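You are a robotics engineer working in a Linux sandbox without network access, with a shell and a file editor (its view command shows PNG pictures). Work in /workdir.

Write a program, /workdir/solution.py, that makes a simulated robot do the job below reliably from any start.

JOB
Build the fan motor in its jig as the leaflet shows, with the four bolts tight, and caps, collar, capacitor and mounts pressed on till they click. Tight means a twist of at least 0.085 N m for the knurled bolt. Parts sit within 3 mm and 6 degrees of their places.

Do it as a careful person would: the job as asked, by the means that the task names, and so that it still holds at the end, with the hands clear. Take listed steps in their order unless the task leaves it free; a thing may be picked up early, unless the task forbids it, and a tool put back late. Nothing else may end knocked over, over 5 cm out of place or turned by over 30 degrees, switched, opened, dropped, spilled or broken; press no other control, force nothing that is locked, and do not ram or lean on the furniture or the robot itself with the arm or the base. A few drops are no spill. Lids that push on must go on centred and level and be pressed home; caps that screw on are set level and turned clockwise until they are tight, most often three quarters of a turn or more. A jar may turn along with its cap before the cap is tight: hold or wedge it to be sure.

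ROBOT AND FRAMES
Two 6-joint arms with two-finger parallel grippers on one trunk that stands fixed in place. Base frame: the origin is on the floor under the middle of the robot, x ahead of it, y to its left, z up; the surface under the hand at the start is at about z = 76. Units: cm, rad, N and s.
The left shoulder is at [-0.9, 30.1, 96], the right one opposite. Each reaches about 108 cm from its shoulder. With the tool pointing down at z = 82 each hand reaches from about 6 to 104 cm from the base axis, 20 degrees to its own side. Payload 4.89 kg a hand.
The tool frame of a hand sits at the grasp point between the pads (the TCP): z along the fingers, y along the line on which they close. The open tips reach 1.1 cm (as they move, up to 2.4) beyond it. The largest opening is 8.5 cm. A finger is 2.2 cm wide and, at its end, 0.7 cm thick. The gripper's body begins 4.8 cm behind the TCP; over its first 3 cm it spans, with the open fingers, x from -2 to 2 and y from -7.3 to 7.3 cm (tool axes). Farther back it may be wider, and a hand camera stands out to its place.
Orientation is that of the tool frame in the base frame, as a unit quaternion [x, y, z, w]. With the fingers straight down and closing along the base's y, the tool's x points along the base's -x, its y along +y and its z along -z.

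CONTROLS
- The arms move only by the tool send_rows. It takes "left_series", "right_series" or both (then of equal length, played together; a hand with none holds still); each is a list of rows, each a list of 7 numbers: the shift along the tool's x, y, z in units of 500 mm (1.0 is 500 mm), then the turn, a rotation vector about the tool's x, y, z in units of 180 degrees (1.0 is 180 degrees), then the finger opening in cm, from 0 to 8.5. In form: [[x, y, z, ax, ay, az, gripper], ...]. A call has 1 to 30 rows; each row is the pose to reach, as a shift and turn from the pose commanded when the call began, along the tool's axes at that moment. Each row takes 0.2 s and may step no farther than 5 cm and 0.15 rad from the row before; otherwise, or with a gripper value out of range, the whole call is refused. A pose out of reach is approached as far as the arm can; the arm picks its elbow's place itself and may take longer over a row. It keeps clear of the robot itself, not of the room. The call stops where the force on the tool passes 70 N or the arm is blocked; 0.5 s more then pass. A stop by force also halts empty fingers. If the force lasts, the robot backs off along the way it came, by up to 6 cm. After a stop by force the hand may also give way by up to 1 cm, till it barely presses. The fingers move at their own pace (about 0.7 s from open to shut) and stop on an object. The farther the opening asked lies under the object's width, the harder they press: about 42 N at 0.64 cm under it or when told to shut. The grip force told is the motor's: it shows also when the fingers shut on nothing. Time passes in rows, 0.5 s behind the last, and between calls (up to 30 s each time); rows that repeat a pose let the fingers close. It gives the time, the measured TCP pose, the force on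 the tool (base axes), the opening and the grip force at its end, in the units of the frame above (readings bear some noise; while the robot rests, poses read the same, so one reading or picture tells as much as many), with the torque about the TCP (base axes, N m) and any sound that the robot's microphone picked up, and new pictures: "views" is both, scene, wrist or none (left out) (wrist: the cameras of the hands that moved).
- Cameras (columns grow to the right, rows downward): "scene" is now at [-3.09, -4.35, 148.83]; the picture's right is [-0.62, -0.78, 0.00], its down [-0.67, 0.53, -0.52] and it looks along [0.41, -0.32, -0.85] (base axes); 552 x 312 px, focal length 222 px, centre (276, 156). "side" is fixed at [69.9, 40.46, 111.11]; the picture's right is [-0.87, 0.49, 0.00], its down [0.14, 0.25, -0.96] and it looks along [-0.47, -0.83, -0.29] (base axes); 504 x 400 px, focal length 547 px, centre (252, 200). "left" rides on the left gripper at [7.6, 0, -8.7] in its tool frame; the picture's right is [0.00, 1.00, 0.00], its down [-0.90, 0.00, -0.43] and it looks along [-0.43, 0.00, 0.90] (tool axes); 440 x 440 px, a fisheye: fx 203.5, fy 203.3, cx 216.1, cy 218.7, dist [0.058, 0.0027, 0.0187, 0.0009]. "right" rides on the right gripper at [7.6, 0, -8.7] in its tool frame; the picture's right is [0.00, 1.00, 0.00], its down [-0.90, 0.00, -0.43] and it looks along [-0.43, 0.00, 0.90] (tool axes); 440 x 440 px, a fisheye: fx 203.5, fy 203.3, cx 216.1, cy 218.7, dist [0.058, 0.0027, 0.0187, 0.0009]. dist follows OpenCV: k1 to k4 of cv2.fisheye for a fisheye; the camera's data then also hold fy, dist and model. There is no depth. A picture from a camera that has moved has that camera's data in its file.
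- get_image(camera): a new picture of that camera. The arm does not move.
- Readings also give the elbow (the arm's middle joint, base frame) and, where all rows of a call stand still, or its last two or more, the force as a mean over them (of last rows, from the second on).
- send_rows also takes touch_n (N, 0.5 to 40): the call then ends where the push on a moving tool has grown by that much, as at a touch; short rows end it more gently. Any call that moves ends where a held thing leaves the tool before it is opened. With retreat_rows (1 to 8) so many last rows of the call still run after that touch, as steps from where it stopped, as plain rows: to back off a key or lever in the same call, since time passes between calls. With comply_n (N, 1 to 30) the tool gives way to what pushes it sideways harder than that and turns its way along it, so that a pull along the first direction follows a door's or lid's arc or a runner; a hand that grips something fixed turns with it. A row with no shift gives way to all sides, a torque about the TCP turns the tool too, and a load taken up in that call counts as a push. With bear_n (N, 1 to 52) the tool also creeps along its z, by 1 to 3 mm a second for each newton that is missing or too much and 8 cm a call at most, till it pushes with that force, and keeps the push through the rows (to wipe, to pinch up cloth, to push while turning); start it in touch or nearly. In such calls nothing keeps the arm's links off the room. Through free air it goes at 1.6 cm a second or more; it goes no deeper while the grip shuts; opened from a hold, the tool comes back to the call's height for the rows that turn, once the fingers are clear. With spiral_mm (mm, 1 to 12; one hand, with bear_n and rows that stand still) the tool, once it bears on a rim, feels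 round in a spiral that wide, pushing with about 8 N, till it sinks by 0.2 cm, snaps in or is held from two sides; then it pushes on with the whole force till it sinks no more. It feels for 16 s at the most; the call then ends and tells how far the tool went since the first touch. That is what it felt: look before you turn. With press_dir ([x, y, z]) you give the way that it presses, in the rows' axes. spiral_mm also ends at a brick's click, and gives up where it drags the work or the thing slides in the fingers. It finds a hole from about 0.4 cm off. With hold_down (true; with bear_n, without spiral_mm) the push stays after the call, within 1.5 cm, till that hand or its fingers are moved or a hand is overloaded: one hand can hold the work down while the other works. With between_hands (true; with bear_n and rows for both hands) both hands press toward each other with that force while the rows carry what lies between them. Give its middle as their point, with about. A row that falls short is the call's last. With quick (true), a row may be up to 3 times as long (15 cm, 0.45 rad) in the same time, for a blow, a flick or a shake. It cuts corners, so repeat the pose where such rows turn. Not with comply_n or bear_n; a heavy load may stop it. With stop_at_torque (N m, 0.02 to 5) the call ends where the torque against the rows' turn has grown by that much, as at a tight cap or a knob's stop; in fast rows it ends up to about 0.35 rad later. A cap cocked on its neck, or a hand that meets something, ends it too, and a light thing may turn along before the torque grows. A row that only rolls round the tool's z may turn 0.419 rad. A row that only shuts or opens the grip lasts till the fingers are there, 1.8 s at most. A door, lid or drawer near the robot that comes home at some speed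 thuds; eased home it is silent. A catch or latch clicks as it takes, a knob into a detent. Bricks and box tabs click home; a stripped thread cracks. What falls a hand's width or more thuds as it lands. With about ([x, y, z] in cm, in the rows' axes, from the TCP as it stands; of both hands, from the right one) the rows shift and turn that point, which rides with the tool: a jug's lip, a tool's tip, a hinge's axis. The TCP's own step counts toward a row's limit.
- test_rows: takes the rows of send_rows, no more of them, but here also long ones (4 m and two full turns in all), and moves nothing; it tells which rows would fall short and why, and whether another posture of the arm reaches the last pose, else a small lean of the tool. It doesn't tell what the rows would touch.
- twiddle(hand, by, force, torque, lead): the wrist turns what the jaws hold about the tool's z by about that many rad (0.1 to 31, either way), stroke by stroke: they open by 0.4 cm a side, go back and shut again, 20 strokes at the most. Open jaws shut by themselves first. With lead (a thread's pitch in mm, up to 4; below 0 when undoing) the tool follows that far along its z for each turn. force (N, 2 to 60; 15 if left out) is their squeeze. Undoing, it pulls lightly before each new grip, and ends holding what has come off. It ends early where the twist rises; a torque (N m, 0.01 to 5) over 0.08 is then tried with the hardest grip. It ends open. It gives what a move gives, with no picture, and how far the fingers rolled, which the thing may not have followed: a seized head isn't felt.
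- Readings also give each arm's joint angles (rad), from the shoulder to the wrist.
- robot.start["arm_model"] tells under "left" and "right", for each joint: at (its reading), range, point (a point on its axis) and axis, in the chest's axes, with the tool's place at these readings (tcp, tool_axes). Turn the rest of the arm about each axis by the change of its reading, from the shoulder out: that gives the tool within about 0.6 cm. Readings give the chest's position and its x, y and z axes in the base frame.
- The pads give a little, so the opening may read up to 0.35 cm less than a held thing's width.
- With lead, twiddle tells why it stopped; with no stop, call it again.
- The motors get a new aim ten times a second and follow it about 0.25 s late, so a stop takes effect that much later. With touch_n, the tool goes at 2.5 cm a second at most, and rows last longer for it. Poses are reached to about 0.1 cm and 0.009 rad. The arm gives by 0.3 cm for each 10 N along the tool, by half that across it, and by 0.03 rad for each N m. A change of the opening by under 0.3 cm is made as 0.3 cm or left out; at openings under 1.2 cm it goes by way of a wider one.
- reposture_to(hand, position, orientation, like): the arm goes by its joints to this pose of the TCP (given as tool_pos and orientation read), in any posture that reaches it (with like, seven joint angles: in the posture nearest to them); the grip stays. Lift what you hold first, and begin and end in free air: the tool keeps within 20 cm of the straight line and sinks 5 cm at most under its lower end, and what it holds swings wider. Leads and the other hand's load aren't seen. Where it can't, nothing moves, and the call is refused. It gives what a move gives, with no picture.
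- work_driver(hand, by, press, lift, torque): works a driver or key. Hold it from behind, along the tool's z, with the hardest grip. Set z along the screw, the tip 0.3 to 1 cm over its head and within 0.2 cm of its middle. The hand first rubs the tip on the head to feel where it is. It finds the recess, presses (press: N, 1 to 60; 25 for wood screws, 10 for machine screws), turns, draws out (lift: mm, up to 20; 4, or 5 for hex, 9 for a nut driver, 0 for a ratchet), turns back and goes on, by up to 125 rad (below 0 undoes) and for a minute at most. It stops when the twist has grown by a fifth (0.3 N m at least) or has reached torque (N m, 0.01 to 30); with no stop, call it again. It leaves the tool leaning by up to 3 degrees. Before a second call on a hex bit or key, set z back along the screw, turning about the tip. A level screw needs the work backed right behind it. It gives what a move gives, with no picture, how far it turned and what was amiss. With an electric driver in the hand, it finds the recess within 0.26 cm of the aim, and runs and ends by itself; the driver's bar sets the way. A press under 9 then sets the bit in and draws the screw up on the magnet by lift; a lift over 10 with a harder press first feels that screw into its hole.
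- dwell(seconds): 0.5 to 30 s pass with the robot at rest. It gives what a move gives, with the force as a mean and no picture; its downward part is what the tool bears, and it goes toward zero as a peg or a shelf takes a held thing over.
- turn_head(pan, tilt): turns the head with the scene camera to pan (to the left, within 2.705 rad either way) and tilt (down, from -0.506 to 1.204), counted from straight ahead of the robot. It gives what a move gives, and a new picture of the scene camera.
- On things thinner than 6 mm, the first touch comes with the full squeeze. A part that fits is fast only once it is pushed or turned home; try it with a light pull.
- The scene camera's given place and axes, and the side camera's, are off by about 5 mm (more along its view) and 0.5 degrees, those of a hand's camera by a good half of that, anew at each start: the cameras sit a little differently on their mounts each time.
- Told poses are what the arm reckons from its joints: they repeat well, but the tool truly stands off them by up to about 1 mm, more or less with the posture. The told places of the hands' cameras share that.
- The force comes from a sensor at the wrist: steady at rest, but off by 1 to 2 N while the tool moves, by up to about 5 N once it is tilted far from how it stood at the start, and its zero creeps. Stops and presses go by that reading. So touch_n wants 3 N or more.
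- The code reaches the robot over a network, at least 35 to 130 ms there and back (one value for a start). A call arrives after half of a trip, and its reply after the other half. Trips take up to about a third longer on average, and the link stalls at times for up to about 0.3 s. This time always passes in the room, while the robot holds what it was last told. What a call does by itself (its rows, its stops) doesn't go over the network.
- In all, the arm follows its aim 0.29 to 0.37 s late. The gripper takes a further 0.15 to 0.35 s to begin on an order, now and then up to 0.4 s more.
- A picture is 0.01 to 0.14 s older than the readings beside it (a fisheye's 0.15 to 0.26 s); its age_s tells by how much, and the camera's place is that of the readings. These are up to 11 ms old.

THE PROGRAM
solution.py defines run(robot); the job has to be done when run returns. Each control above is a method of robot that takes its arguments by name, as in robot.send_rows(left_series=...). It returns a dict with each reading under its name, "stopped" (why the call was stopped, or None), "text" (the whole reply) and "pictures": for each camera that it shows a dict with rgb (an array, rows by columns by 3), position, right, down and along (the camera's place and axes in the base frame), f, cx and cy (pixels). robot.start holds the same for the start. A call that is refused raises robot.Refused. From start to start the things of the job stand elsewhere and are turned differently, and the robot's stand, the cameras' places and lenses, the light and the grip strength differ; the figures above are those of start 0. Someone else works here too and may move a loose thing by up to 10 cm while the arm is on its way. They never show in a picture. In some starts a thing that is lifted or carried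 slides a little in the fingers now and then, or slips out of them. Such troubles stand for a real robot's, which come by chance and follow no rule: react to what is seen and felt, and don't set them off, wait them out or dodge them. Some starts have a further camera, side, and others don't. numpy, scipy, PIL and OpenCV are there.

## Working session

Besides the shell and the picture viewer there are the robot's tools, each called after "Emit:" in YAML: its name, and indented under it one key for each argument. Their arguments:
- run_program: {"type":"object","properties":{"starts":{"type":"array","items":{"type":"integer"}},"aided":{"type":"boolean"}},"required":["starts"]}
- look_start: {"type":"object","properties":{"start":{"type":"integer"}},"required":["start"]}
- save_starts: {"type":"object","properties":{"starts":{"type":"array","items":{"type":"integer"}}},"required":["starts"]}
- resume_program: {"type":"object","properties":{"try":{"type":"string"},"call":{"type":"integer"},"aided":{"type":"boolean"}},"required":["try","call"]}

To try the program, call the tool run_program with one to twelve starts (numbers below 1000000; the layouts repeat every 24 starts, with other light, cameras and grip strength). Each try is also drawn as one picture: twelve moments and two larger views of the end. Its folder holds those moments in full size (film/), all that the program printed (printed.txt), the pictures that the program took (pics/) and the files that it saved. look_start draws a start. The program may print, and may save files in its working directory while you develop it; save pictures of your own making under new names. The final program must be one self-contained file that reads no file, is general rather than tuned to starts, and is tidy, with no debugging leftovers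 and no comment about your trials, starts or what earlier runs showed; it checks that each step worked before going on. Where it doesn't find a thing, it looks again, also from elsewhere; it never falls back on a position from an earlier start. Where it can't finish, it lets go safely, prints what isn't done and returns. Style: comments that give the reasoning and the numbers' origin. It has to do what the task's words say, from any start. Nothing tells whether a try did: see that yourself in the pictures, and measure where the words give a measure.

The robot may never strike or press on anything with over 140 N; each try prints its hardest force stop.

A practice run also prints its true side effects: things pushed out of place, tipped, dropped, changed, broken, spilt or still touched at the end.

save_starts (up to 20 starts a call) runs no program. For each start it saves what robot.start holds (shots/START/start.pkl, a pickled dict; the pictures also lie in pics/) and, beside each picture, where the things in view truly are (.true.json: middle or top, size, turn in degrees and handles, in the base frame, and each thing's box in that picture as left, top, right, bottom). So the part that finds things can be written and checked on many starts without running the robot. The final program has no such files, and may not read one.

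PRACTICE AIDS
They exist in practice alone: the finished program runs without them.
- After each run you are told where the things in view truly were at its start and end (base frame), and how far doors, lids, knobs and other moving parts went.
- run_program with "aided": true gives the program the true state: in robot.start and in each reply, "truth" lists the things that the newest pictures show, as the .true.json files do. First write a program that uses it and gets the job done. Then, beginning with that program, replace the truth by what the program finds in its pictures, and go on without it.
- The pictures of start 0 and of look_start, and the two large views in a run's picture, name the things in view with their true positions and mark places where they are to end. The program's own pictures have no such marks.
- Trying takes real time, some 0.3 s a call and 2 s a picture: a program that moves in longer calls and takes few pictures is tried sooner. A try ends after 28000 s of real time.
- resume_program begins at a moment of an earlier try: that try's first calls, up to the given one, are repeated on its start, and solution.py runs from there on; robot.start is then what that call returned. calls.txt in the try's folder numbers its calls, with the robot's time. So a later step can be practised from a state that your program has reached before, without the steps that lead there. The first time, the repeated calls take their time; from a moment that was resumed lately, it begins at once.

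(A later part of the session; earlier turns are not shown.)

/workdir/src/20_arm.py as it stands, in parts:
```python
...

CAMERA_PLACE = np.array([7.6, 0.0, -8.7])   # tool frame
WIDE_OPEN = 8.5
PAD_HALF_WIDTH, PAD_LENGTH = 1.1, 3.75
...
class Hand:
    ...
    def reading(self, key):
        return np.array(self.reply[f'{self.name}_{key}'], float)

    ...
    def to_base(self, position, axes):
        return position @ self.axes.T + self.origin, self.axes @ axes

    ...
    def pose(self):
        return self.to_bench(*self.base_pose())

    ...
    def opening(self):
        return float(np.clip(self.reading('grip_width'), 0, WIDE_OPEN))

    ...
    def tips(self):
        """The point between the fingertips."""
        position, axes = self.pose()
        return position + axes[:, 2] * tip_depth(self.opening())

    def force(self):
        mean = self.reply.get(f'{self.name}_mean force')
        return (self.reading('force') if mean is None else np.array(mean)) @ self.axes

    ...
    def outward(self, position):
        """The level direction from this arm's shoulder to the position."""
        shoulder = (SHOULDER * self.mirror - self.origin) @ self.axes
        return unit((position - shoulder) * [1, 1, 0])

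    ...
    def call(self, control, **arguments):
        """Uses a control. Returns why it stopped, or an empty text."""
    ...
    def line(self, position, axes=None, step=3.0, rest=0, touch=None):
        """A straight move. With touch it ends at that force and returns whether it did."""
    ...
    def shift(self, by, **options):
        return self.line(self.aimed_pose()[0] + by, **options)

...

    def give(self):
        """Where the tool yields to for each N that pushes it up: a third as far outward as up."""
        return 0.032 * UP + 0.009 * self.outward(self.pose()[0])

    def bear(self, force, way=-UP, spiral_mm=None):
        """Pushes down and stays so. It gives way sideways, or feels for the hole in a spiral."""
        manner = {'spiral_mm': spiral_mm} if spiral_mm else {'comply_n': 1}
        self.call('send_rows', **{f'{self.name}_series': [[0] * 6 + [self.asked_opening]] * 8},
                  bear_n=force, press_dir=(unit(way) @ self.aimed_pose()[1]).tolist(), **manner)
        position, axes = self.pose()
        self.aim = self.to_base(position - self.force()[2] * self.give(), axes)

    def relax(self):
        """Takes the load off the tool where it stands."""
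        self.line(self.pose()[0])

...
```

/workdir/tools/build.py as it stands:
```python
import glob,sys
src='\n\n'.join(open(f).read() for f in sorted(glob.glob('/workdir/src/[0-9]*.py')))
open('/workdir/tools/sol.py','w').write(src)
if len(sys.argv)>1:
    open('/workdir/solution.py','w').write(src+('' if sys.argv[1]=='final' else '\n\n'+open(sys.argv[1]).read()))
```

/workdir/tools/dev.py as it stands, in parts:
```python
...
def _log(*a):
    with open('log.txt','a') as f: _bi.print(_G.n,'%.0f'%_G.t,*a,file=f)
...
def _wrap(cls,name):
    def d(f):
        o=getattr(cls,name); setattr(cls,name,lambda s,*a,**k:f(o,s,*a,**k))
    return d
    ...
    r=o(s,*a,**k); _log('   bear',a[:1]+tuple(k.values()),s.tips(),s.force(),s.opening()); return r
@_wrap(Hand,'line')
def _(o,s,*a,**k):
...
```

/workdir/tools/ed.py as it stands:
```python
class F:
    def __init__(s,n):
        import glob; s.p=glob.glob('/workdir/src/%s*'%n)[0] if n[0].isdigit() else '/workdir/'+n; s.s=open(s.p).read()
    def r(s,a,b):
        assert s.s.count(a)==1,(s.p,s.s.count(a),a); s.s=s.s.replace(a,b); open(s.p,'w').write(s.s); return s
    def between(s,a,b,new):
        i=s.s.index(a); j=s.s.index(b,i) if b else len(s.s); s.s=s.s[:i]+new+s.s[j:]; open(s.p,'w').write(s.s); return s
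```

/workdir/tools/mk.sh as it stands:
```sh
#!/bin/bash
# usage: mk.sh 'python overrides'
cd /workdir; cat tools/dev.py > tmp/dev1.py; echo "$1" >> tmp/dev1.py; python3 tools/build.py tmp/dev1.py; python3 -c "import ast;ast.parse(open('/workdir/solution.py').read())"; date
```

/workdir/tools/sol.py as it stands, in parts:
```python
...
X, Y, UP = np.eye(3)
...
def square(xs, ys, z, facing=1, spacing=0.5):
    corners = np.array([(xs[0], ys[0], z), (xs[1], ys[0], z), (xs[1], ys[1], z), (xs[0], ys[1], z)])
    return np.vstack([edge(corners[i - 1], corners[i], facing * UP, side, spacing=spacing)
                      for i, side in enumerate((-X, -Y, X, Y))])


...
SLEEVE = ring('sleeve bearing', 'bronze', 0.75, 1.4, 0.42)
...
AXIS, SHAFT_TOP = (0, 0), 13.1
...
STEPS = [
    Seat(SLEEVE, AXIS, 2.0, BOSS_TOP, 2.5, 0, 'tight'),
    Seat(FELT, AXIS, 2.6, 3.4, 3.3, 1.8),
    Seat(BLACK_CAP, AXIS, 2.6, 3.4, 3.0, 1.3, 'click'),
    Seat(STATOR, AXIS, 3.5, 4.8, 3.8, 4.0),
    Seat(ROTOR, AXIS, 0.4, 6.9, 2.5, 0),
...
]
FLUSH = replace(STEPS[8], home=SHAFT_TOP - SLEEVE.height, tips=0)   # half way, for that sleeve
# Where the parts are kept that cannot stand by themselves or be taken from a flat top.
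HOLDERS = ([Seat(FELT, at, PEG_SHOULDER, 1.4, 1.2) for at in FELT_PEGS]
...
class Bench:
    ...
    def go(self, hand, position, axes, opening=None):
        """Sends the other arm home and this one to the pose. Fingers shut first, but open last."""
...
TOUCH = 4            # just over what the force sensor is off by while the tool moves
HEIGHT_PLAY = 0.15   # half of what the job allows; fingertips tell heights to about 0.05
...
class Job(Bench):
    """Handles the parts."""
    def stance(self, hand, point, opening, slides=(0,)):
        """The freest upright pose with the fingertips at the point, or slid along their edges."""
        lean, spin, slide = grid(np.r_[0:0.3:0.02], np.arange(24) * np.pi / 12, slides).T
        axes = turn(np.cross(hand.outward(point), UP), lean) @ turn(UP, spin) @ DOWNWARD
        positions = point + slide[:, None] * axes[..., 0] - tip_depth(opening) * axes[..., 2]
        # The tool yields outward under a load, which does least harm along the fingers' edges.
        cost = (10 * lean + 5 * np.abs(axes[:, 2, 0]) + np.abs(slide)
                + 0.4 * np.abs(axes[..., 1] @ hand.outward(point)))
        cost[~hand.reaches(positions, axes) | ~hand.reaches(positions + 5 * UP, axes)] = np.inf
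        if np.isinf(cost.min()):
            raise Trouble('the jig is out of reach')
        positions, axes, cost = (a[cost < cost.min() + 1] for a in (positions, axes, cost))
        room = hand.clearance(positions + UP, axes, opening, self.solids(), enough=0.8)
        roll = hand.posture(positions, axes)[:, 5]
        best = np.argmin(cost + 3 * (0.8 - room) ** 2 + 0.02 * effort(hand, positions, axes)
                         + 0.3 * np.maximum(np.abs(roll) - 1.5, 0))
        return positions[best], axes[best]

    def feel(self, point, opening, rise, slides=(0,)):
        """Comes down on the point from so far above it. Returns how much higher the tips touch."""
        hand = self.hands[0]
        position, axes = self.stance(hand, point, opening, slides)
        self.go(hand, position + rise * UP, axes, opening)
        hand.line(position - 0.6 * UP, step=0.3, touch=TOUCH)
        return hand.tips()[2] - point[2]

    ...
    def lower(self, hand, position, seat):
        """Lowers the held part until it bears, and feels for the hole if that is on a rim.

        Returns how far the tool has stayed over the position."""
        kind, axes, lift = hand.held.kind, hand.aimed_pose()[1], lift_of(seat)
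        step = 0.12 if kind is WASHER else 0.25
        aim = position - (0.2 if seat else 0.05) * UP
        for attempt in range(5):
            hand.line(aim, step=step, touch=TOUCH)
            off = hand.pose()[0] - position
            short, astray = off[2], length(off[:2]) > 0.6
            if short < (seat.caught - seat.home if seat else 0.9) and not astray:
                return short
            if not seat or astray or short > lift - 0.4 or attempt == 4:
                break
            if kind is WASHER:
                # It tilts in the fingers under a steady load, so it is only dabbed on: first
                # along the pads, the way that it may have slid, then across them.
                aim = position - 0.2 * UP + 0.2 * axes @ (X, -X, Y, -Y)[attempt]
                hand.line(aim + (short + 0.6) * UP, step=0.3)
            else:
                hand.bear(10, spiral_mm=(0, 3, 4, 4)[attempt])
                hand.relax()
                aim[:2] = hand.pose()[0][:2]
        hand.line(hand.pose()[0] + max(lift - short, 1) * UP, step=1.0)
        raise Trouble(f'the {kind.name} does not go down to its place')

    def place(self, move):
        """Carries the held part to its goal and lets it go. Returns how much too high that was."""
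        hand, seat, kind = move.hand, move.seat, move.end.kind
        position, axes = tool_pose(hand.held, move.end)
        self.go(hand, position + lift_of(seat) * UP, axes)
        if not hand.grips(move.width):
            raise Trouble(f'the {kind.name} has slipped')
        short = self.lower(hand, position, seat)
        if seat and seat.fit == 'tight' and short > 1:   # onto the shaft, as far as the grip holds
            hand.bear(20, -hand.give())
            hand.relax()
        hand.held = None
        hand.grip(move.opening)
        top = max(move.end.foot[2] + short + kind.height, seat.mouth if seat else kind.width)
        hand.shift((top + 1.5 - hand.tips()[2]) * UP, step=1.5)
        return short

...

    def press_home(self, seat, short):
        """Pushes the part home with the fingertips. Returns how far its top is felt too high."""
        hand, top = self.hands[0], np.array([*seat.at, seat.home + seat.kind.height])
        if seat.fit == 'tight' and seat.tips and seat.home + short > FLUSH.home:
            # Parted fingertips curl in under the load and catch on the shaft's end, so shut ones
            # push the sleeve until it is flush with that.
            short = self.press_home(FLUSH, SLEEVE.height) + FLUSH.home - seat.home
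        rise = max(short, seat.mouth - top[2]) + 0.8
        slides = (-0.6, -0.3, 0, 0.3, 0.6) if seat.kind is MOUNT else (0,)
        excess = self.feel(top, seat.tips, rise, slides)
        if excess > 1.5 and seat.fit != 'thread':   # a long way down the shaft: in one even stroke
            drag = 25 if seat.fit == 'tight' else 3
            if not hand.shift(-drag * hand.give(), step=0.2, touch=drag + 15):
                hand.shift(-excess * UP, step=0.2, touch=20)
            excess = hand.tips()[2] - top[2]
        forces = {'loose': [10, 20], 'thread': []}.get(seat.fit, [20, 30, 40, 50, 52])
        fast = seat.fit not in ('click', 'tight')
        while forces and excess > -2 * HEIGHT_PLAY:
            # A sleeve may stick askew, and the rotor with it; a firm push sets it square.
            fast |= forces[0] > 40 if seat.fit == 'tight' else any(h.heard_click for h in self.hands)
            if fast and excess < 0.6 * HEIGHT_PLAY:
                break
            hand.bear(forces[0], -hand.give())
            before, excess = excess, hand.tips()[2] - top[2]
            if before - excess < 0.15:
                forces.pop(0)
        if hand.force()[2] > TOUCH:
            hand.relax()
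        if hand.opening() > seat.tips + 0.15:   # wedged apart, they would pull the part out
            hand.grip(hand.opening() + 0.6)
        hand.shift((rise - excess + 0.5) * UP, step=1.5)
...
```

```bash
cd /workdir && tools/C 031_start108 0 900 130
```

```text
235 STEP 8 sleeve bearing real 770 cpu 1
239 exam sleeve bearing [-0.7 21.45 0.7 ] T0 s1.10 TRUE[ 0.08 0.09 -0.03] T0
239 pick left c0.6 L0/0 op1.0 held [0. 0. 0.75] to [0. 0. 8.2] T0
246 w 1.49 29.0 miss [-0.04 0. -0.05]
248 inhand TRUE[ 0.05 -0.03 -0.08] T1 w 1.49
249 touch True foot [ 0.08 -0.01 12.84] [-0. -0.99 0.9 ] 1.49
250 bear (20,) [-0.11 0.51 13.16] [ 0.38 -1.37 14.52] 1.49
255 touch True tips [ 0. -0.05 13.77] [-0.07 -0.49 1.2 ] 0.0
256 bear (20,) [-0.12 0.37 13.68] [ 0.26 -1.15 16.43] 0.0
257 bear (30,) [-0.26 0.6 13.26] [ 1.63 -5.59 25.34] 0.0
258 bear (30,) [-0.3 0.69 13.1 ] [ 2.45 -7.48 27.4 ] 0.0
259 bear (30,) [-0.32 0.75 13.09] [ 2.35 -7.41 28.55] 0.0
260 bear (40,) [-0.36 0.9 13.05] [ 2.86 -8.34 37.12] 0.0
265 touch True tips [-0.02 0. 13.06] [ 0.28 -0.85 0.8 ] 1.08
266 touch False tips [-0.13 0.2 13.03] [-0.43 -0.99 13.3 ] 1.16
267 touch True tips [-0.17 0.12 13.03] [ 0.07 -0.78 6.5 ] 0.65
268 bear (20,) [-0.3 0.51 12.88] [ 1.34 -2.38 17.67] 0.89
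269 bear (30,) [-0.24 0.58 12.87] [ 3.26 -6.15 27.31] 0.92
270 bear (40,) [-0.25 0.68 12.78] [ 4.51 -9.37 36.68] 0.97
271 bear (50,) [-0.31 0.99 11.62] [ 4.71 -10.61 40.91] 1.0
272 bear (50,) [-0.27 1.03 10.85] [ 4.45 -12.8 42.73] 1.05
273 bear (50,) [-0.28 1.05 10.47] [ 4.36 -11.2 45.35] 1.05
274 send_rows {'bear_n': 50, 'comply_n': 1} stopped in row 8 (left hand): the held thing left the tool
274 bear (50,) [-0.68 1.95 8.62] [ 3.06 -5.92 38.84] 1.11
276 PRINT Trying again: the sleeve bearing is not felt in its place.
311 STOCK 10 / 11 capac(1,18 T90 1.19) | brass(-9,-12 T0 1.20) | bolt(-8,-26 T0 1.05) | bolt(-4,-25 T0 0.91) | bolt(1,-25 T0 0
311 PRINT Trying again: the sleeve bearing is not to be seen.
345 STOCK 10 / 11 capac(1,18 T90 1.18) | brass(-9,-12 T0 1.26) | bolt(-8,-25 T0 1.03) | bolt(-4,-25 T0 1.08) | bolt(1,-25 T0 0
345 PRINT Trying again: the sleeve bearing is not to be seen.
345 END real 1566 cpu 100
```

```bash
cd /workdir && cat > tmp/x1.py <<'E'
_RESUME=('029_start108',234,10)
def _exp(s,seat):
    h=s.hands[0]
    def st(t): _log(t,h.tips(),h.force(),h.opening(),h.reading('gripper_force'),np.degrees(h.pose()[1][:2,2]))
    _log('out',h.outward(np.zeros(3)))
    for op in (1.1,1.3):
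        s.feel(np.array([-11.,-3,0]),op,1.0); st('touch')
        for i in range(3): h.shift(0.0,rest=3); st('rest')
        for i in range(5): h.shift(-0.35*UP,step=0.2,rest=3); st('push')
        h.shift(0.0,rest=6); st('rest')
        h.shift(3*UP,rest=2); st('up')
    raise SystemExit
Job.do_step=_exp
E
tools/mk.sh "$(cat tmp/x1.py)"
```

```text
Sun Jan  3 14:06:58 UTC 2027
```

Emit:
resume_program:
  try: "029_start108"
  call: 234
  aided: true

```text
start 108: the program ran to its end; ended at 560 s after 26 calls; force stops 0; side effects: none; picture: runs/032_start108/film.png
truly, at the start (base frame, cm): sleeve bearing middle [69.2, 12.6, 77.9], turned -140.0 degrees; felt ring middle [61.2, 11.0, 78.3], turned -45.0 degrees; stator middle [60.1, 35.0, 78.5], turned 145.0 degrees; rotor middle [68.4, 28.5, 83.5], turned -164.0 degrees; nylon spacer middle [62.4, 14.9, 77.7], turned -20.0 degrees; fibre washer middle [63.6, 3.6, 78.1], turned -45.0 degrees; front bracket middle [88.4, 0.0, 78.7], turned -45.0 degrees; sleeve bearing middle [60.3, 22.9, 77.9], turned -11.0 degrees; felt ring middle [56.9, 15.2, 78.3], turned -45.0 degrees; black bearing cap middle [52.7, 25.4, 77.7], turned 155.0 degrees; knurled bolt middle [88.2, -15.7, 80.3], turned -45.0 degrees; knurled bolt middle [91.4, -12.5, 80.3], turned -45.0 degrees; knurled bolt middle [94.6, -9.3, 80.3], turned -45.0 degrees; knurled bolt middle [97.8, -6.1, 80.3], turned -45.0 degrees; brass bearing cap middle [77.9, -6.3, 77.7], turned 0.0 degrees; shaft collar middle [66.6, 16.9, 77.6], turned -42.0 degrees
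truly, at the end (base frame, cm): stator middle [76.1, 8.1, 82.4], turned -135.0 degrees; rotor middle [76.1, 8.2, 83.9], turned -180.0 degrees; front bracket middle [76.0, 8.1, 84.4], turned -135.0 degrees; sleeve bearing middle [60.3, 22.8, 77.9], turned -11.0 degrees; felt ring middle [56.9, 15.2, 78.3], turned -45.0 degrees; knurled bolt middle [88.3, -15.7, 80.3], turned -45.0 degrees; knurled bolt middle [91.4, -12.5, 80.3], turned -45.0 degrees; knurled bolt middle [94.6, -9.3, 80.3], turned -45.0 degrees; knurled bolt middle [97.8, -6.2, 80.3], turned -45.0 degrees; brass bearing cap middle [78.0, -6.4, 77.7], turned 0.0 degrees; shaft collar middle [66.6, 16.8, 77.6], turned -42.0 degrees; round capacitor middle [64.1, 21.0, 78.4], turned 135.0 degrees; rubber mount middle [82.9, -24.0, 77.8], turned -48.0 degrees; rubber mount middle [69.1, -6.9, 77.8], turned 174.0 degrees; motor board middle [72.9, 5.0, 78.9], turned -45.0 degrees; rear bracket middle [77.4, 9.6, 80.3], turned -45.0 degrees
```

```bash
cd /workdir && tools/C 032_start108 0 900 130 | grep -v "touch True"
```

```text
235 out [ 0.33 -0.95 -0. ]
237 touch [-11.02 -2.95 0.01] [ 0.42 -0.85 1.3 ] 1.05 0.0 [-0.06 0.1 ]
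238 rest [-11.03 -2.96 0.02] [ 0.19 -0.74 0.64] 1.05 0.1 [0.04 0.16]
239 rest [-11.03 -2.96 0.02] [ 0.16 -0.71 0.51] 1.05 0.1 [0.04 0.16]
240 rest [-11.03 -2.96 0.02] [ 0.13 -0.7 0.51] 1.05 0.0 [0.04 0.16]
241 push [-11.02 -2.95 0.01] [-0.36 1.54 6.38] 1.05 0.0 [0. 0.]
242 push [-11.03 -2.96 0.01] [-0.97 4.07 14.32] 1.05 0.1 [0. 0.]
243 push [-11.02 -2.96 0.01] [-1.4 5.87 20.31] 1.05 0.1 [ 0.16 -0.04]
244 push [-11.02 -2.96 0.01] [-2.09 8.29 28.26] 1.05 0.0 [ 0.16 -0.04]
245 push [-11.02 -2.96 0.01] [-2.6 10.05 34.29] 1.05 0.4 [ 0.16 -0.04]
246 rest [-11.02 -2.98 0.01] [-2.55 9.88 34.26] 1.05 0.2 [ 0.16 -0.04]
247 up [-10.99 -2.94 1.21] [-0. -0.64 0.51] 1.05 0.0 [0.1 0.06]
250 touch [-11. -3.04 0.02] [-0.07 -1.06 1.2 ] 1.35 0.1 [-0.06 0.1 ]
251 rest [-11. -3.04 0.02] [-0.02 -0.83 0.61] 1.35 0.1 [-0.06 0.1 ]
252 rest [-11. -3.04 0.02] [-0.02 -0.87 0.48] 1.35 0.0 [0.04 0.16]
253 rest [-11. -3.04 0.02] [-0.04 -0.86 0.43] 1.35 0.1 [0.04 0.16]
254 push [-11.01 -3.04 0.02] [-0.61 1.33 6.41] 1.35 0.1 [0. 0.]
255 push [-11. -3.04 0.02] [-1.15 3.86 14.28] 1.35 0.0 [ 0.06 -0.1 ]
256 push [-11.01 -3.05 0.02] [-1.62 5.7 20.32] 1.35 0.1 [ 0.06 -0.1 ]
257 push [-11.01 -3.05 0.02] [-2.36 8.11 28.11] 1.35 0.5 [ 0.16 -0.04]
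258 push [-11.01 -3.06 0.01] [-2.93 9.95 34.13] 1.4 0.5 [ 0.16 -0.04]
259 rest [-11.01 -3.06 0.01] [-2.92 9.77 34.16] 1.4 1.1 [ 0.16 -0.04]
260 up [-11.01 -3.04 1.21] [ 0.19 -0.49 0.07] 1.35 0.0 [0.04 0.16]
260 END real 355 cpu 1
```

```bash
cd /workdir && cat > tmp/e.py <<'E'
from ed import F
F('20').r("\nCAMERA_PLACE =","GIVE_UP, GIVE_OUT = 0.04, 0.007   # how far the tool yields for each N that pushes it up\n\nCAMERA_PLACE =").between('    def give(','    def relax(','''    def bear(self, force, spiral_mm=None):
        """Pushes down and stays so. It gives way sideways, or feels for the hole in a spiral."""
        manner = {'spiral_mm': spiral_mm} if spiral_mm else {'comply_n': 1}
        self.call('send_rows', **{f'{self.name}_series': [[0] * 6 + [self.asked_opening]] * 8},
                  bear_n=force, press_dir=(-self.aim[1][2]).tolist(), **manner)
        position, axes = self.pose()
        give = GIVE_UP * UP + GIVE_OUT * self.outward(position)
        self.aim = self.to_base(position - self.force()[2] * give, axes)

    def push(self, position, force):
        """Goes straight down to the position, or until it takes that force.

        As the arm yields outward under a load, it goes in short steps that are each aimed anew."""
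        for _ in range(40):
            off, spare = self.pose()[0] - position, force - self.force()[2]
            if off[2] < 0 or spare < 0:
                break
            self.shift(-0.6 * off * [1, 1, 0] - (0.15 + 0.025 * spare) * UP, step=0.25, rest=1)

''')
F('55').r('''FLUSH = replace(STEPS[8], home=SHAFT_TOP - SLEEVE.height, tips=0)   # half way, for that sleeve
''','')
F('80').r("hand.bear(10, spiral_mm=(0, 3, 4, 4)[attempt])","hand.bear(10, spiral_mm=(0, 3, 4, 4)[attempt])").r("hand.bear(20, -hand.give())","hand.push(position + (short - 0.6) * UP, 12)").r("hand.bear(forces[0], -hand.give())","hand.bear(forces[0])").r('''        if excess > 1.5 and seat.fit != 'thread':   # a long way down the shaft: in one even stroke
            drag = 25 if seat.fit == 'tight' else 3
            if not hand.shift(-drag * hand.give(), step=0.2, touch=drag + 15):
                hand.shift(-excess * UP, step=0.2, touch=20)
            excess = hand.tips()[2] - top[2]
''','').r('''        # The tool yields outward under a load, which does least harm along the fingers' edges.
        cost = (10 * lean + 5 * np.abs(axes[:, 2, 0]) + np.abs(slide)
                + 0.4 * np.abs(axes[..., 1] @ hand.outward(point)))
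''','''        # The tool yields outward under a load, so it had better stand inward of the point.
        cost = (10 * lean + 5 * np.abs(axes[:, 2, 0]) + np.abs(slide)
                + 0.3 * slide * (axes[..., 0] @ hand.outward(point)))
''').between("        if seat.fit == 'tight' and seat.tips and","        rise = max(short, seat.mouth","""        if seat.fit == 'tight' and seat.mouth > top[2] and short > 2 * HEIGHT_PLAY:
            short = self.drive_down(top)
""").r("""        fast = seat.fit not in ('click', 'tight')
""","""        fast = seat.fit != 'click' and seat is not STEPS[0]
""").r("# A sleeve may stick askew, and the rotor with it; a firm push sets it square.","# The rear sleeve may stick askew, and the rotor with it; 40 N set it square.").r('''    def press_home(''','''    def drive_down(self, top):
        """Pushes a sleeve that drags on the shaft. Returns how far it may still be too high.

        Parted fingertips would curl in under the load and catch on the shaft's end, so shut ones
        push beside the shaft. The ledge there reaches from 0.4 to 0.75 off the axis."""
        hand, ledge, rise = self.hands[0], 0.47, SHAFT_TOP + SLEEVE.height - top[2]
        for _ in range(4):
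            position, axes = self.stance(hand, top, 0, (PAD_HALF_WIDTH + ledge) * np.array([-1, 1]))
            self.go(hand, position + (rise + 0.5) * UP, axes, 0)
            hand.line(position, step=0.3, touch=TOUCH)
            hand.push(position - 2 * HEIGHT_PLAY * UP, 54)
            excess = hand.pose()[0][2] - position[2]
            hand.relax()
            hand.line(position + (rise + 0.5) * UP, step=1.0)
            if abs(excess) < 2 * HEIGHT_PLAY:
                return excess
            if top[2] + excess > SHAFT_TOP - 0.3:   # on the shaft's end
                ledge += 0.12
            elif excess < 0:                        # past the sleeve
                ledge -= 0.17
        return rise

    def press_home(''')
F('tools/dev.py').r("""@_wrap(Hand,'line')""","""@_wrap(Hand,'push')
def _(o,s,p,f):
    T=[]; sh=s.shift
    def g(*a,**k): r=sh(*a,**k); T.append('%.2f,%.2f,%.2f/%.0f,%.0f,%.0f'%(*(s.pose()[0]-p),*s.force())); return r
    s.shift=g
    try: o(s,p,f)
    finally: del s.shift; _log('   push',f,*T)
@_wrap(Hand,'line')""")
E
./py tmp/e.py; tools/mk.sh "_RESUME=('029_start108',234,10); _MAXFAIL=0"
```

```text
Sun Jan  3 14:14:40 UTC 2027
```

Emit:
resume_program:
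  try: "029_start108"
  call: 234
  aided: true

```text
start 108: the program ran to its end; ended at 639 s after 68 calls; force stops 0; side effects: none; picture: runs/033_start108/film.png
truly, at the start (base frame, cm): sleeve bearing middle [69.2, 12.6, 77.9], turned -140.0 degrees; felt ring middle [61.2, 11.0, 78.3], turned -45.0 degrees; stator middle [60.1, 35.0, 78.5], turned 145.0 degrees; rotor middle [68.4, 28.5, 83.5], turned -164.0 degrees; nylon spacer middle [62.4, 14.9, 77.7], turned -20.0 degrees; fibre washer middle [63.6, 3.6, 78.1], turned -45.0 degrees; front bracket middle [88.4, 0.0, 78.7], turned -45.0 degrees; sleeve bearing middle [60.3, 22.9, 77.9], turned -11.0 degrees; felt ring middle [56.9, 15.2, 78.3], turned -45.0 degrees; black bearing cap middle [52.7, 25.4, 77.7], turned 155.0 degrees; knurled bolt middle [88.2, -15.7, 80.3], turned -45.0 degrees; knurled bolt middle [91.4, -12.5, 80.3], turned -45.0 degrees; knurled bolt middle [94.6, -9.3, 80.3], turned -45.0 degrees; knurled bolt middle [97.8, -6.1, 80.3], turned -45.0 degrees; brass bearing cap middle [77.9, -6.3, 77.7], turned 0.0 degrees; shaft collar middle [66.6, 16.9, 77.6], turned -42.0 degrees
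truly, at the end (base frame, cm): stator middle [76.1, 8.2, 82.4], turned -135.0 degrees; rotor middle [76.1, 8.2, 83.9], turned -175.0 degrees; front bracket middle [76.1, 8.2, 84.4], turned -135.0 degrees; sleeve bearing middle [76.1, 8.2, 89.4], turned -57.0 degrees; felt ring middle [56.9, 15.2, 78.3], turned -45.0 degrees; knurled bolt middle [88.2, -15.7, 80.3], turned -45.0 degrees; knurled bolt middle [91.4, -12.5, 80.3], turned -45.0 degrees; knurled bolt middle [94.6, -9.3, 80.3], turned -45.0 degrees; knurled bolt middle [97.8, -6.2, 80.3], turned -45.0 degrees; brass bearing cap middle [77.9, -6.3, 77.7], turned 0.0 degrees; shaft collar middle [66.6, 16.8, 77.6], turned -42.0 degrees; round capacitor middle [64.1, 21.0, 78.4], turned 135.0 degrees; rubber mount middle [82.8, -23.9, 77.8], turned -48.0 degrees; rubber mount middle [69.0, -6.9, 77.8], turned 174.0 degrees; rear bracket middle [77.4, 9.6, 80.3], turned -45.0 degrees; motor board middle [72.9, 5.0, 78.9], turned -45.0 degrees
truly, parts that move: left table drawer slides from 0 (shut) to 340 (open) mm: 0 at the start, 0 to 0 on the way, 0 at the end; socket switch turns from -12 (shut) to 12 (open) degrees: -12 at the start, -12 to -12 on the way, -12 at the end
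302 Trying again: the sleeve bearing is not felt in its place.
```

```bash
cd /workdir && tools/C 033_start108 0 900 700
```

```text
235 STEP 8 sleeve bearing real 7 cpu 1
239 exam sleeve bearing [-0.69 21.47 0.7 ] T0 s1.10 TRUE[ 0.07 0.07 -0.03] T0
239 pick left c0.6 L0/0 op1.0 held [0. 0. 0.75] to [0. 0. 8.2] T0
246 w 1.49 28.7 miss [-0.01 0. -0. ]
248 inhand TRUE[ 0.07 0. -0.01] T0 w 1.49
249 touch True foot [ 0.03 0.05 12.86] [-0.5 -0.49 -0.5 ] 1.49
253 push 12 0.05,-0.02,0.58/-0,-1,8 0.01,-0.10,0.46/0,0,10 0.01,-0.01,0.34/-0,-1,12 -0.02,-0.02,0.24/0,-1,14
258 touch True tips [-0.43 1.46 13.89] [-0.07 -0.21 1.3 ] 0.0
264 push 54 0.04,-0.08,4.35/-0,1,22 0.01,-0.08,4.30/-1,3,39 0.04,-0.13,4.25/-2,4,48 0.05,-0.11,4.20/-2,4,52 0.03,-0.05,4.16/-1,3,54 0.02,-0.03,4.12/-2,3,58
268 touch True tips [-0.43 1.61 13.55] [-0.21 -0.64 1.8 ] 0.0
273 push 54 0.04,-0.09,4.15/-1,1,26 0.03,-0.09,4.11/-1,2,40 -0.00,-0.09,4.10/-1,3,47 0.07,-0.10,4.07/-2,3,53 0.05,-0.05,4.04/-2,3,56
278 push 54 -0.01,0.00,-0.51/-1,4,14
282 touch True tips [-0.45 1.62 13.44] [ 0.21 -0.21 1.7 ] 0.0
287 push 54 0.06,-0.09,4.04/-1,2,26 0.01,-0.10,4.01/-1,4,41 0.03,-0.07,3.97/-1,4,48 0.03,-0.08,3.93/-1,4,52 0.03,-0.05,3.90/-0,4,55
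292 touch True tips [ 0.02 0.02 13.36] [0.42 0.14 1.5 ] 1.11
293 bear (20,) [ 0.05 -0.13 13.28] [ 0.81 -0.19 16.88] 1.16
294 bear (30,) [-0.04 -0.1 12.69] [-0.86 -0.17 25.73] 1.57
295 bear (30,) [-0.1 -0.09 12.61] [-0.41 -0.42 28.51] 1.67
296 send_rows {'bear_n': 40, 'comply_n': 1} stopped in row 4 (left hand): the held thing left the tool
296 bear (40,) [-0.06 -0.15 12.45] [-0.93 -0.49 30.97] 1.49
297 bear (40,) [-0.01 -0.26 12.08] [-0.63 0.66 31.24] 1.92
298 bear (40,) [-0.07 -0.17 12.08] [-0.08 -0.08 40.25] 1.92
299 bear (50,) [-0.01 0.02 9.23] [ 1.32 -0.49 32.5 ] 3.51
302 PRINT Trying again: the sleeve bearing is not felt in its place.
302 END real 817 cpu 7
```

```bash
cd /workdir && wc -l src/* && cat src/80_job.py
```

```text
  171 src/10_base.py
  321 src/20_arm.py
  109 src/30_view.py
  133 src/40_outline.py
  283 src/45_parts.py
   69 src/50_look.py
   99 src/55_seats.py
  219 src/60_plan.py
  161 src/70_bench.py
  379 src/80_job.py
 1944 total
# --------------------------------------------------------------------------------------------------
# The job
# --------------------------------------------------------------------------------------------------

TOUCH = 4            # just over what the force sensor is off by while the tool moves
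HEIGHT_PLAY = 0.15   # half of what the job allows; fingertips tell heights to about 0.05
BOLT_TORQUE = 0.085  # N m
TORQUE_NOISE = 0.012


class Job(Bench):
    """Handles the parts."""

    def stance(self, hand, point, opening, slides=(0,)):
        """The freest upright pose with the fingertips at the point, or slid along their edges."""
        lean, spin, slide = grid(np.r_[0:0.3:0.02], np.arange(24) * np.pi / 12, slides).T
        axes = turn(np.cross(hand.outward(point), UP), lean) @ turn(UP, spin) @ DOWNWARD
        positions = point + slide[:, None] * axes[..., 0] - tip_depth(opening) * axes[..., 2]
        # The tool yields outward under a load, so it had better stand inward of the point.
        cost = (10 * lean + 5 * np.abs(axes[:, 2, 0]) + np.abs(slide)
                + 0.3 * slide * (axes[..., 0] @ hand.outward(point)))
        cost[~hand.reaches(positions, axes) | ~hand.reaches(positions + 5 * UP, axes)] = np.inf
        if np.isinf(cost.min()):
            raise Trouble('the jig is out of reach')
        positions, axes, cost = (a[cost < cost.min() + 1] for a in (positions, axes, cost))
        room = hand.clearance(positions + UP, axes, opening, self.solids(), enough=0.8)
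        roll = hand.posture(positions, axes)[:, 5]
        best = np.argmin(cost + 3 * (0.8 - room) ** 2 + 0.02 * effort(hand, positions, axes)
                         + 0.3 * np.maximum(np.abs(roll) - 1.5, 0))
        return positions[best], axes[best]

    def feel(self, point, opening, rise, slides=(0,)):
        """Comes down on the point from so far above it. Returns how much higher the tips touch."""
        hand = self.hands[0]
        position, axes = self.stance(hand, point, opening, slides)
        self.go(hand, position + rise * UP, axes, opening)
        hand.line(position - 0.6 * UP, step=0.3, touch=TOUCH)
        return hand.tips()[2] - point[2]

    def settle_in(self):
        """Finds the bench and the parts, and calibrates the hands at the jig."""
        views = [self.find_frame()]
        main, helper = self.hands
        self.hands = [main]
        views += self.overviews(STATIONS)
        self.calibrate(main, views)
        self.take_stock(views)
        views = self.measure_jig(main)
        excess = self.feel(BOSS_TOP * UP, 1.8, 1.5)
        main.shift(3 * UP)
        if abs(excess) > 0.3:
            raise Trouble('the rear bracket is not felt where it is seen')
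        adjust(main, views, np.zeros((len(views), 3)), main.origin[2] + excess)
        helper.origin, helper.axes = main.origin, main.axes
        # Close to one shoulder, all is within that arm's reach and the other would meet it.
        if length((main.origin - SHOULDER * main.mirror)[:2]) > 60:
            try:
                self.measure_jig(helper)
                self.hands.append(helper)
            except Trouble as trouble:
                print(f'Going on without the {helper.name} hand: {trouble}.')

    # Picking and placing

    def ways_to_rest(self, kind, solids):
        """The goals at which a part can wait to be taken anew, the handiest first."""
        spots = free_spots(self.hands[0], kind, solids)
        taken = [holder_of(part) for part in self.loose or []]
        goals = [seated(seat) for seat in HOLDERS if seat.kind is kind and seat not in taken]
        if kind not in (ROTOR, BOLT):
            goals.append(standing(kind, spots))
        return goals + [lying(kind, spots)] * kind.is_round

    def best_move(self, part, first_goal=None):
        """A move to the first goal, or else to a place where the part is easier to take."""
        solids = self.solids(but=part)
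        goals = self.ways_to_rest(part.kind, solids)
        for goal in [first_goal] * bool(first_goal) + goals:
            best = None
            for hand in self.hands:   # the helper is only called if it does clearly better
                bound = best.cost - 0.6 if best else COST_MAX
                if bound > 0:
                    best = plan(hand, part, goal, solids, goal is goals[-1], bound,
                                0.4 * self.failures) or best
            if best:
                return best
        return None

    def pick(self, move, part, views):
        """Takes the part, after a last look from just above it."""
        hand, kind = move.hand, part.kind
        position, axes = tool_pose(move.held, move.start)
        way = unit(UP - axes[2, 1] * axes[:, 1])   # upward, along the pads
        rise = rise_over(part, position, axes, move.width)
        self.go(hand, position + rise * way, axes, move.opening)
        view = hand.picture()
        seen = refine(part, [view], 0.6, count=150)
        if refine(part, [view], 0.1, count=40).score < max(0.55 * part.score, seen.score - 0.15):
            raise Trouble(f'the {kind.name} has moved')
        correction = refine(part, views + [view, view], 0.1, count=40).centre - part.centre
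        hand.line(position + correction + (rise - 1.0) * way)
        flat = kind.height < 0.3 and not holder_of(part)   # the tips then have to touch the bench
        hand.line(position + correction - 0.3 * flat * UP, step=0.4, rest=2, touch=TOUCH)
        miss = (hand.pose()[0] - position - correction) @ axes
        if length(miss) > 0.3:
            hand.shift(rise * way)
            raise Trouble(f'the fingers met something on their way to the {kind.name}')
        width = hand.grip(move.width - kind.squeeze)
        if not hand.grips(move.width):
            hand.grip(move.opening)
            hand.shift(rise * way)
            raise Trouble(f'the fingers shut to {width:.2f} cm on the {kind.name}')
        # The pads centre the part between them; along them it stays where it was.
        hand.held = Part(kind, move.held.foot - miss * [1, 0, 1], move.held.axes)
        self.loose.remove(part)
        hand.shift(lift_of(holder_of(part)) * UP, step=1.0)

    def lower(self, hand, position, seat):
        """Lowers the held part until it bears, and feels for the hole if that is on a rim.

        Returns how far the tool has stayed over the position."""
        kind, axes, lift = hand.held.kind, hand.aimed_pose()[1], lift_of(seat)
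        step = 0.12 if kind is WASHER else 0.25
        aim = position - (0.2 if seat else 0.05) * UP
        for attempt in range(5):
            hand.line(aim, step=step, touch=TOUCH)
            off = hand.pose()[0] - position
            short, astray = off[2], length(off[:2]) > 0.6
            if short < (seat.caught - seat.home if seat else 0.9) and not astray:
                return short
            if not seat or astray or short > lift - 0.4 or attempt == 4:
                break
            if kind is WASHER:
                # It tilts in the fingers under a steady load, so it is only dabbed on: first
                # along the pads, the way that it may have slid, then across them.
                aim = position - 0.2 * UP + 0.2 * axes @ (X, -X, Y, -Y)[attempt]
                hand.line(aim + (short + 0.6) * UP, step=0.3)
            else:
                hand.bear(10, spiral_mm=(0, 3, 4, 4)[attempt])
                hand.relax()
                aim[:2] = hand.pose()[0][:2]
        hand.line(hand.pose()[0] + max(lift - short, 1) * UP, step=1.0)
        raise Trouble(f'the {kind.name} does not go down to its place')

    def place(self, move):
        """Carries the held part to its goal and lets it go. Returns how much too high that was."""
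        hand, seat, kind = move.hand, move.seat, move.end.kind
        position, axes = tool_pose(hand.held, move.end)
        self.go(hand, position + lift_of(seat) * UP, axes)
        if not hand.grips(move.width):
            raise Trouble(f'the {kind.name} has slipped')
        short = self.lower(hand, position, seat)
        if seat and seat.fit == 'tight' and short > 1:   # onto the shaft, as far as the grip holds
            hand.push(position + (short - 0.6) * UP, 12)
            hand.relax()
        hand.held = None
        hand.grip(move.opening)
        top = max(move.end.foot[2] + short + kind.height, seat.mouth if seat else kind.width)
        hand.shift((top + 1.5 - hand.tips()[2]) * UP, step=1.5)
        return short

    def set_aside(self, move):
        self.place(move)
        end = move.end
        if end.axes[2, 2] > 0.3 and not move.seat:   # it has righted itself
            end = resting(end.kind, end.centre * [1, 1, 0], tilt_to(end.axes[:, 2]).T @ end.axes)
        self.loose.append(end)

    def put_down(self, move):
        """Sets the part aside that a hand still holds after a move went wrong."""
        hand, held, solids = move.hand, move.hand.held, self.solids()
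        for goal in self.ways_to_rest(held.kind, solids):
            hand.grip(hand.asked_opening)
            if hand.opening() < 0.15 or not hand.grips(hand.opening()):
                hand.held = self.loose = None   # it has dropped, and may lie anywhere
                return
            options = Options(hand, -held.foot[None] @ held.axes, held.axes.T[None], move.width, goal)
            columns, costs = options.cheapest(np.array([0]), np.array([COST_MAX]), move.opening, solids)
            if np.isfinite(costs[0]):
                move.end, move.seat = options.parts[columns[0]], goal.seat
                try:
                    return self.set_aside(move)
                except Trouble as trouble:
                    print(f'Not set aside there: {trouble}.')
                    if not hand.held:
                        self.loose = None
                        return
        # Failing all that, it is lowered onto a free spot as it hangs.
        axes = hand.aimed_pose()[1]
        spot = free_spots(hand, held.kind, solids)[0] - axes @ held.centre
        self.go(hand, spot + (held.kind.height / 2 + 3) * UP, axes)
        hand.line(spot, step=0.4, touch=TOUCH)
        hand.held = self.loose = None
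        hand.grip(move.opening)
        hand.shift((held.kind.height + 2) * UP)

    # Pressing and screwing

    def drive_down(self, top):
        """Pushes a sleeve that drags on the shaft. Returns how far it may still be too high.

        Parted fingertips would curl in under the load and catch on the shaft's end, so shut ones
        push beside the shaft. The ledge there reaches from 0.4 to 0.75 off the axis."""
        hand, ledge, rise = self.hands[0], 0.47, SHAFT_TOP + SLEEVE.height - top[2]
        for _ in range(4):
            position, axes = self.stance(hand, top, 0, (PAD_HALF_WIDTH + ledge) * np.array([-1, 1]))
            self.go(hand, position + (rise + 0.5) * UP, axes, 0)
            hand.line(position, step=0.3, touch=TOUCH)
            hand.push(position - 2 * HEIGHT_PLAY * UP, 54)
            excess = hand.pose()[0][2] - position[2]
            hand.relax()
            hand.line(position + (rise + 0.5) * UP, step=1.0)
            if abs(excess) < 2 * HEIGHT_PLAY:
                return excess
            if top[2] + excess > SHAFT_TOP - 0.3:   # on the shaft's end
                ledge += 0.12
            elif excess < 0:                        # past the sleeve
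                ledge -= 0.17
        return rise

    def press_home(self, seat, short):
        """Pushes the part home with the fingertips. Returns how far its top is felt too high."""
        hand, top = self.hands[0], np.array([*seat.at, seat.home + seat.kind.height])
        if seat.fit == 'tight' and seat.mouth > top[2] and short > 2 * HEIGHT_PLAY:
            short = self.drive_down(top)
        rise = max(short, seat.mouth - top[2]) + 0.8
        slides = (-0.6, -0.3, 0, 0.3, 0.6) if seat.kind is MOUNT else (0,)
        excess = self.feel(top, seat.tips, rise, slides)
        forces = {'loose': [10, 20], 'thread': []}.get(seat.fit, [20, 30, 40, 50, 52])
        fast = seat.fit != 'click' and seat is not STEPS[0]
        while forces and excess > -2 * HEIGHT_PLAY:
            # The rear sleeve may stick askew, and the rotor with it; 40 N set it square.
            fast |= forces[0] > 40 if seat.fit == 'tight' else any(h.heard_click for h in self.hands)
            if fast and excess < 0.6 * HEIGHT_PLAY:
                break
            hand.bear(forces[0])
            before, excess = excess, hand.tips()[2] - top[2]
            if before - excess < 0.15:
                forces.pop(0)
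        if hand.force()[2] > TOUCH:
            hand.relax()
        if hand.opening() > seat.tips + 0.15:   # wedged apart, they would pull the part out
            hand.grip(hand.opening() + 0.6)
        hand.shift((rise - excess + 0.5) * UP, step=1.5)
        return excess

    def screw_in(self, hand, position, opening):
        """Turns the head between the fingers, stroke by stroke. Returns the twist that it takes."""
        twist = 0.0
        for _ in range(12):   # the thread takes about six turns
            # A light grip runs the bolt down; the hand sinks with it, 0.7 mm a turn.
            hand.roll_back(position, 2 * ROLL_MAX - hand.roll_left(), opening, BOLT.width - 0.6)
            if not hand.roll(2 * ROLL_MAX, sink=0.04, stop_at_torque=0.055):
                continue
            # The hardest grip tightens it in short steps. The pads slip on the knurl before the
            # thread comes to harm, so the twist that counts is that of the highest readings.
            hand.roll_back(position, max(3 - hand.roll_left(), 0), opening, 0.0)
            readings = [0.0]
            while len(readings) < 18 and twist < BOLT_TORQUE + 3 * TORQUE_NOISE:
                hand.roll(0.15)
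                readings.append(hand.reading('ft_torque')[2])
                twist = np.mean(sorted(readings)[-2:])
                if len(readings) > 3 and twist < 0.04:
                    break
            if twist > BOLT_TORQUE + TORQUE_NOISE:
                break
        return twist

    def tighten(self, seat):
        """Screws a bolt in by its knurled head. Returns the twist that it has taken."""
        hand, opening = self.hands[0], BOLT.width + 0.8
        # The pads take the head's upper part, so that the fingers' links pass over the shaft.
        position, axes = self.stance(hand, np.array([*seat.at, 9.2]), opening)
        self.go(hand, position + 2 * UP, axes, opening)
        try:
            blocked = hand.line(position, step=0.4, rest=2, touch=TOUCH)
            return 0.0 if blocked else self.screw_in(hand, position, opening)
        finally:   # by a bolt that is still held, the hand would lift the motor out of the jig
            hand.grip(opening)
            hand.shift(2.5 * UP)

    # The steps

    def confirm(self, part):
        found, views = self.examine(part)
        if not found:
            self.loose = None
            raise Trouble(f'the {part.kind.name} is no longer where it was seen')
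        if not self.failures:
            self.check_stock(views)
        return found, views

    def bring(self, seat, patience):
        """Moves a part for the seat: onto it if it can, else to where it is easier to take.

        Returns how far over its home it was let go, or None if it is not there yet."""
        if not any(part.kind is seat.kind for part in self.loose or []):
            self.take_stock()
        parts = [part for part in self.loose if part.kind is seat.kind]
        if not parts:
            self.failures += 2
            self.refuted.clear()
            raise Trouble(f'the {seat.kind.name} is not to be seen')
        # Of two alike, the one nearer the jig goes first: the growing motor will hem it in.
        part, views = self.confirm(min(parts, key=lambda part: length(part.centre)))
        lean_max = LEAN_MAX if seat.kind is BOLT or not patience else 0.3
        move = self.best_move(part, None if part.leaning else seated(seat, lean_max))
        neighbours = sorted((other for other in self.loose if other is not part),
                            key=lambda other: other.distance(part.centre) - other.kind.height / 2)
        for neighbour in neighbours[:3]:
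            if not move:
                part, views = self.confirm(neighbour)
                move = self.best_move(part)
        if not move:
            raise Trouble(f'the fingers cannot get at the {seat.kind.name}')
        try:
            self.pick(move, part, views)
            for hand in self.hands:
                hand.heard_click = False
            return self.place(move) if move.seat is seat else self.set_aside(move)
        except Trouble:
            if move.hand.held:
                self.put_down(move)
            raise

    def do_step(self, seat):
        """Brings a part to the seat and makes it fast, trying again where that fails."""
        name, short, self.failures = seat.kind.name, None, 0
        for hand in self.hands:
            hand.barred.clear()
        for attempt in range(20):
            try:
                if short is None:
                    short = self.bring(seat, patience=attempt < 4)
                    continue
                tight = seat.fit != 'thread' or self.tighten(seat) > BOLT_TORQUE + TORQUE_NOISE
                short = self.press_home(seat, short)
                play = min(HEIGHT_PLAY, seat.kind.height / 2)
                if short < -play or (short > play and seat.fit == 'loose' and self.failures):
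                    short = self.loose = None
                    raise Trouble(f'the {name} is not felt in its place')
                if not tight or short > play:
                    raise Trouble(f'the {name} is loose or too high ({short:.2f} cm)')
                return
            except Trouble as trouble:
                self.failures += 1
                if self.failures > 8 or any(hand.held for hand in self.hands):
                    raise
                if self.failures % 3 == 0 and short is None:
                    self.loose = None
                print(f'Trying again: {trouble}.')
        raise Trouble(f'the {name} could not be brought to its place')

    def build(self):
        self.settle_in()
        while self.steps:
            self.do_step(self.steps[0])
            self.fitted.append(self.steps.pop(0).part())

    def leave(self):
        """Takes the hands clear. What one of them still holds is first lowered until it bears."""
        for hand in self.unparked:
            if hand.held:
                hand.shift(-30 * UP, step=0.4, touch=TOUCH)
                hand.held = None
                hand.grip(hand.opening() + 1)
            hand.shift(2 * UP)
            hand.park(self.solids())


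def run(robot):
    job = Job(robot)
    for stage in (job.build, job.leave):
        try:
            stage()
        except Exception as trouble:   # whatever it was, the hands still have to let go and leave
            print(f'Stopped: {trouble}.')
    undone = ', '.join(seat.kind.name for seat in job.steps)
    print(f'Not fitted: {undone}.' if undone else 'The fan motor is built.')
```

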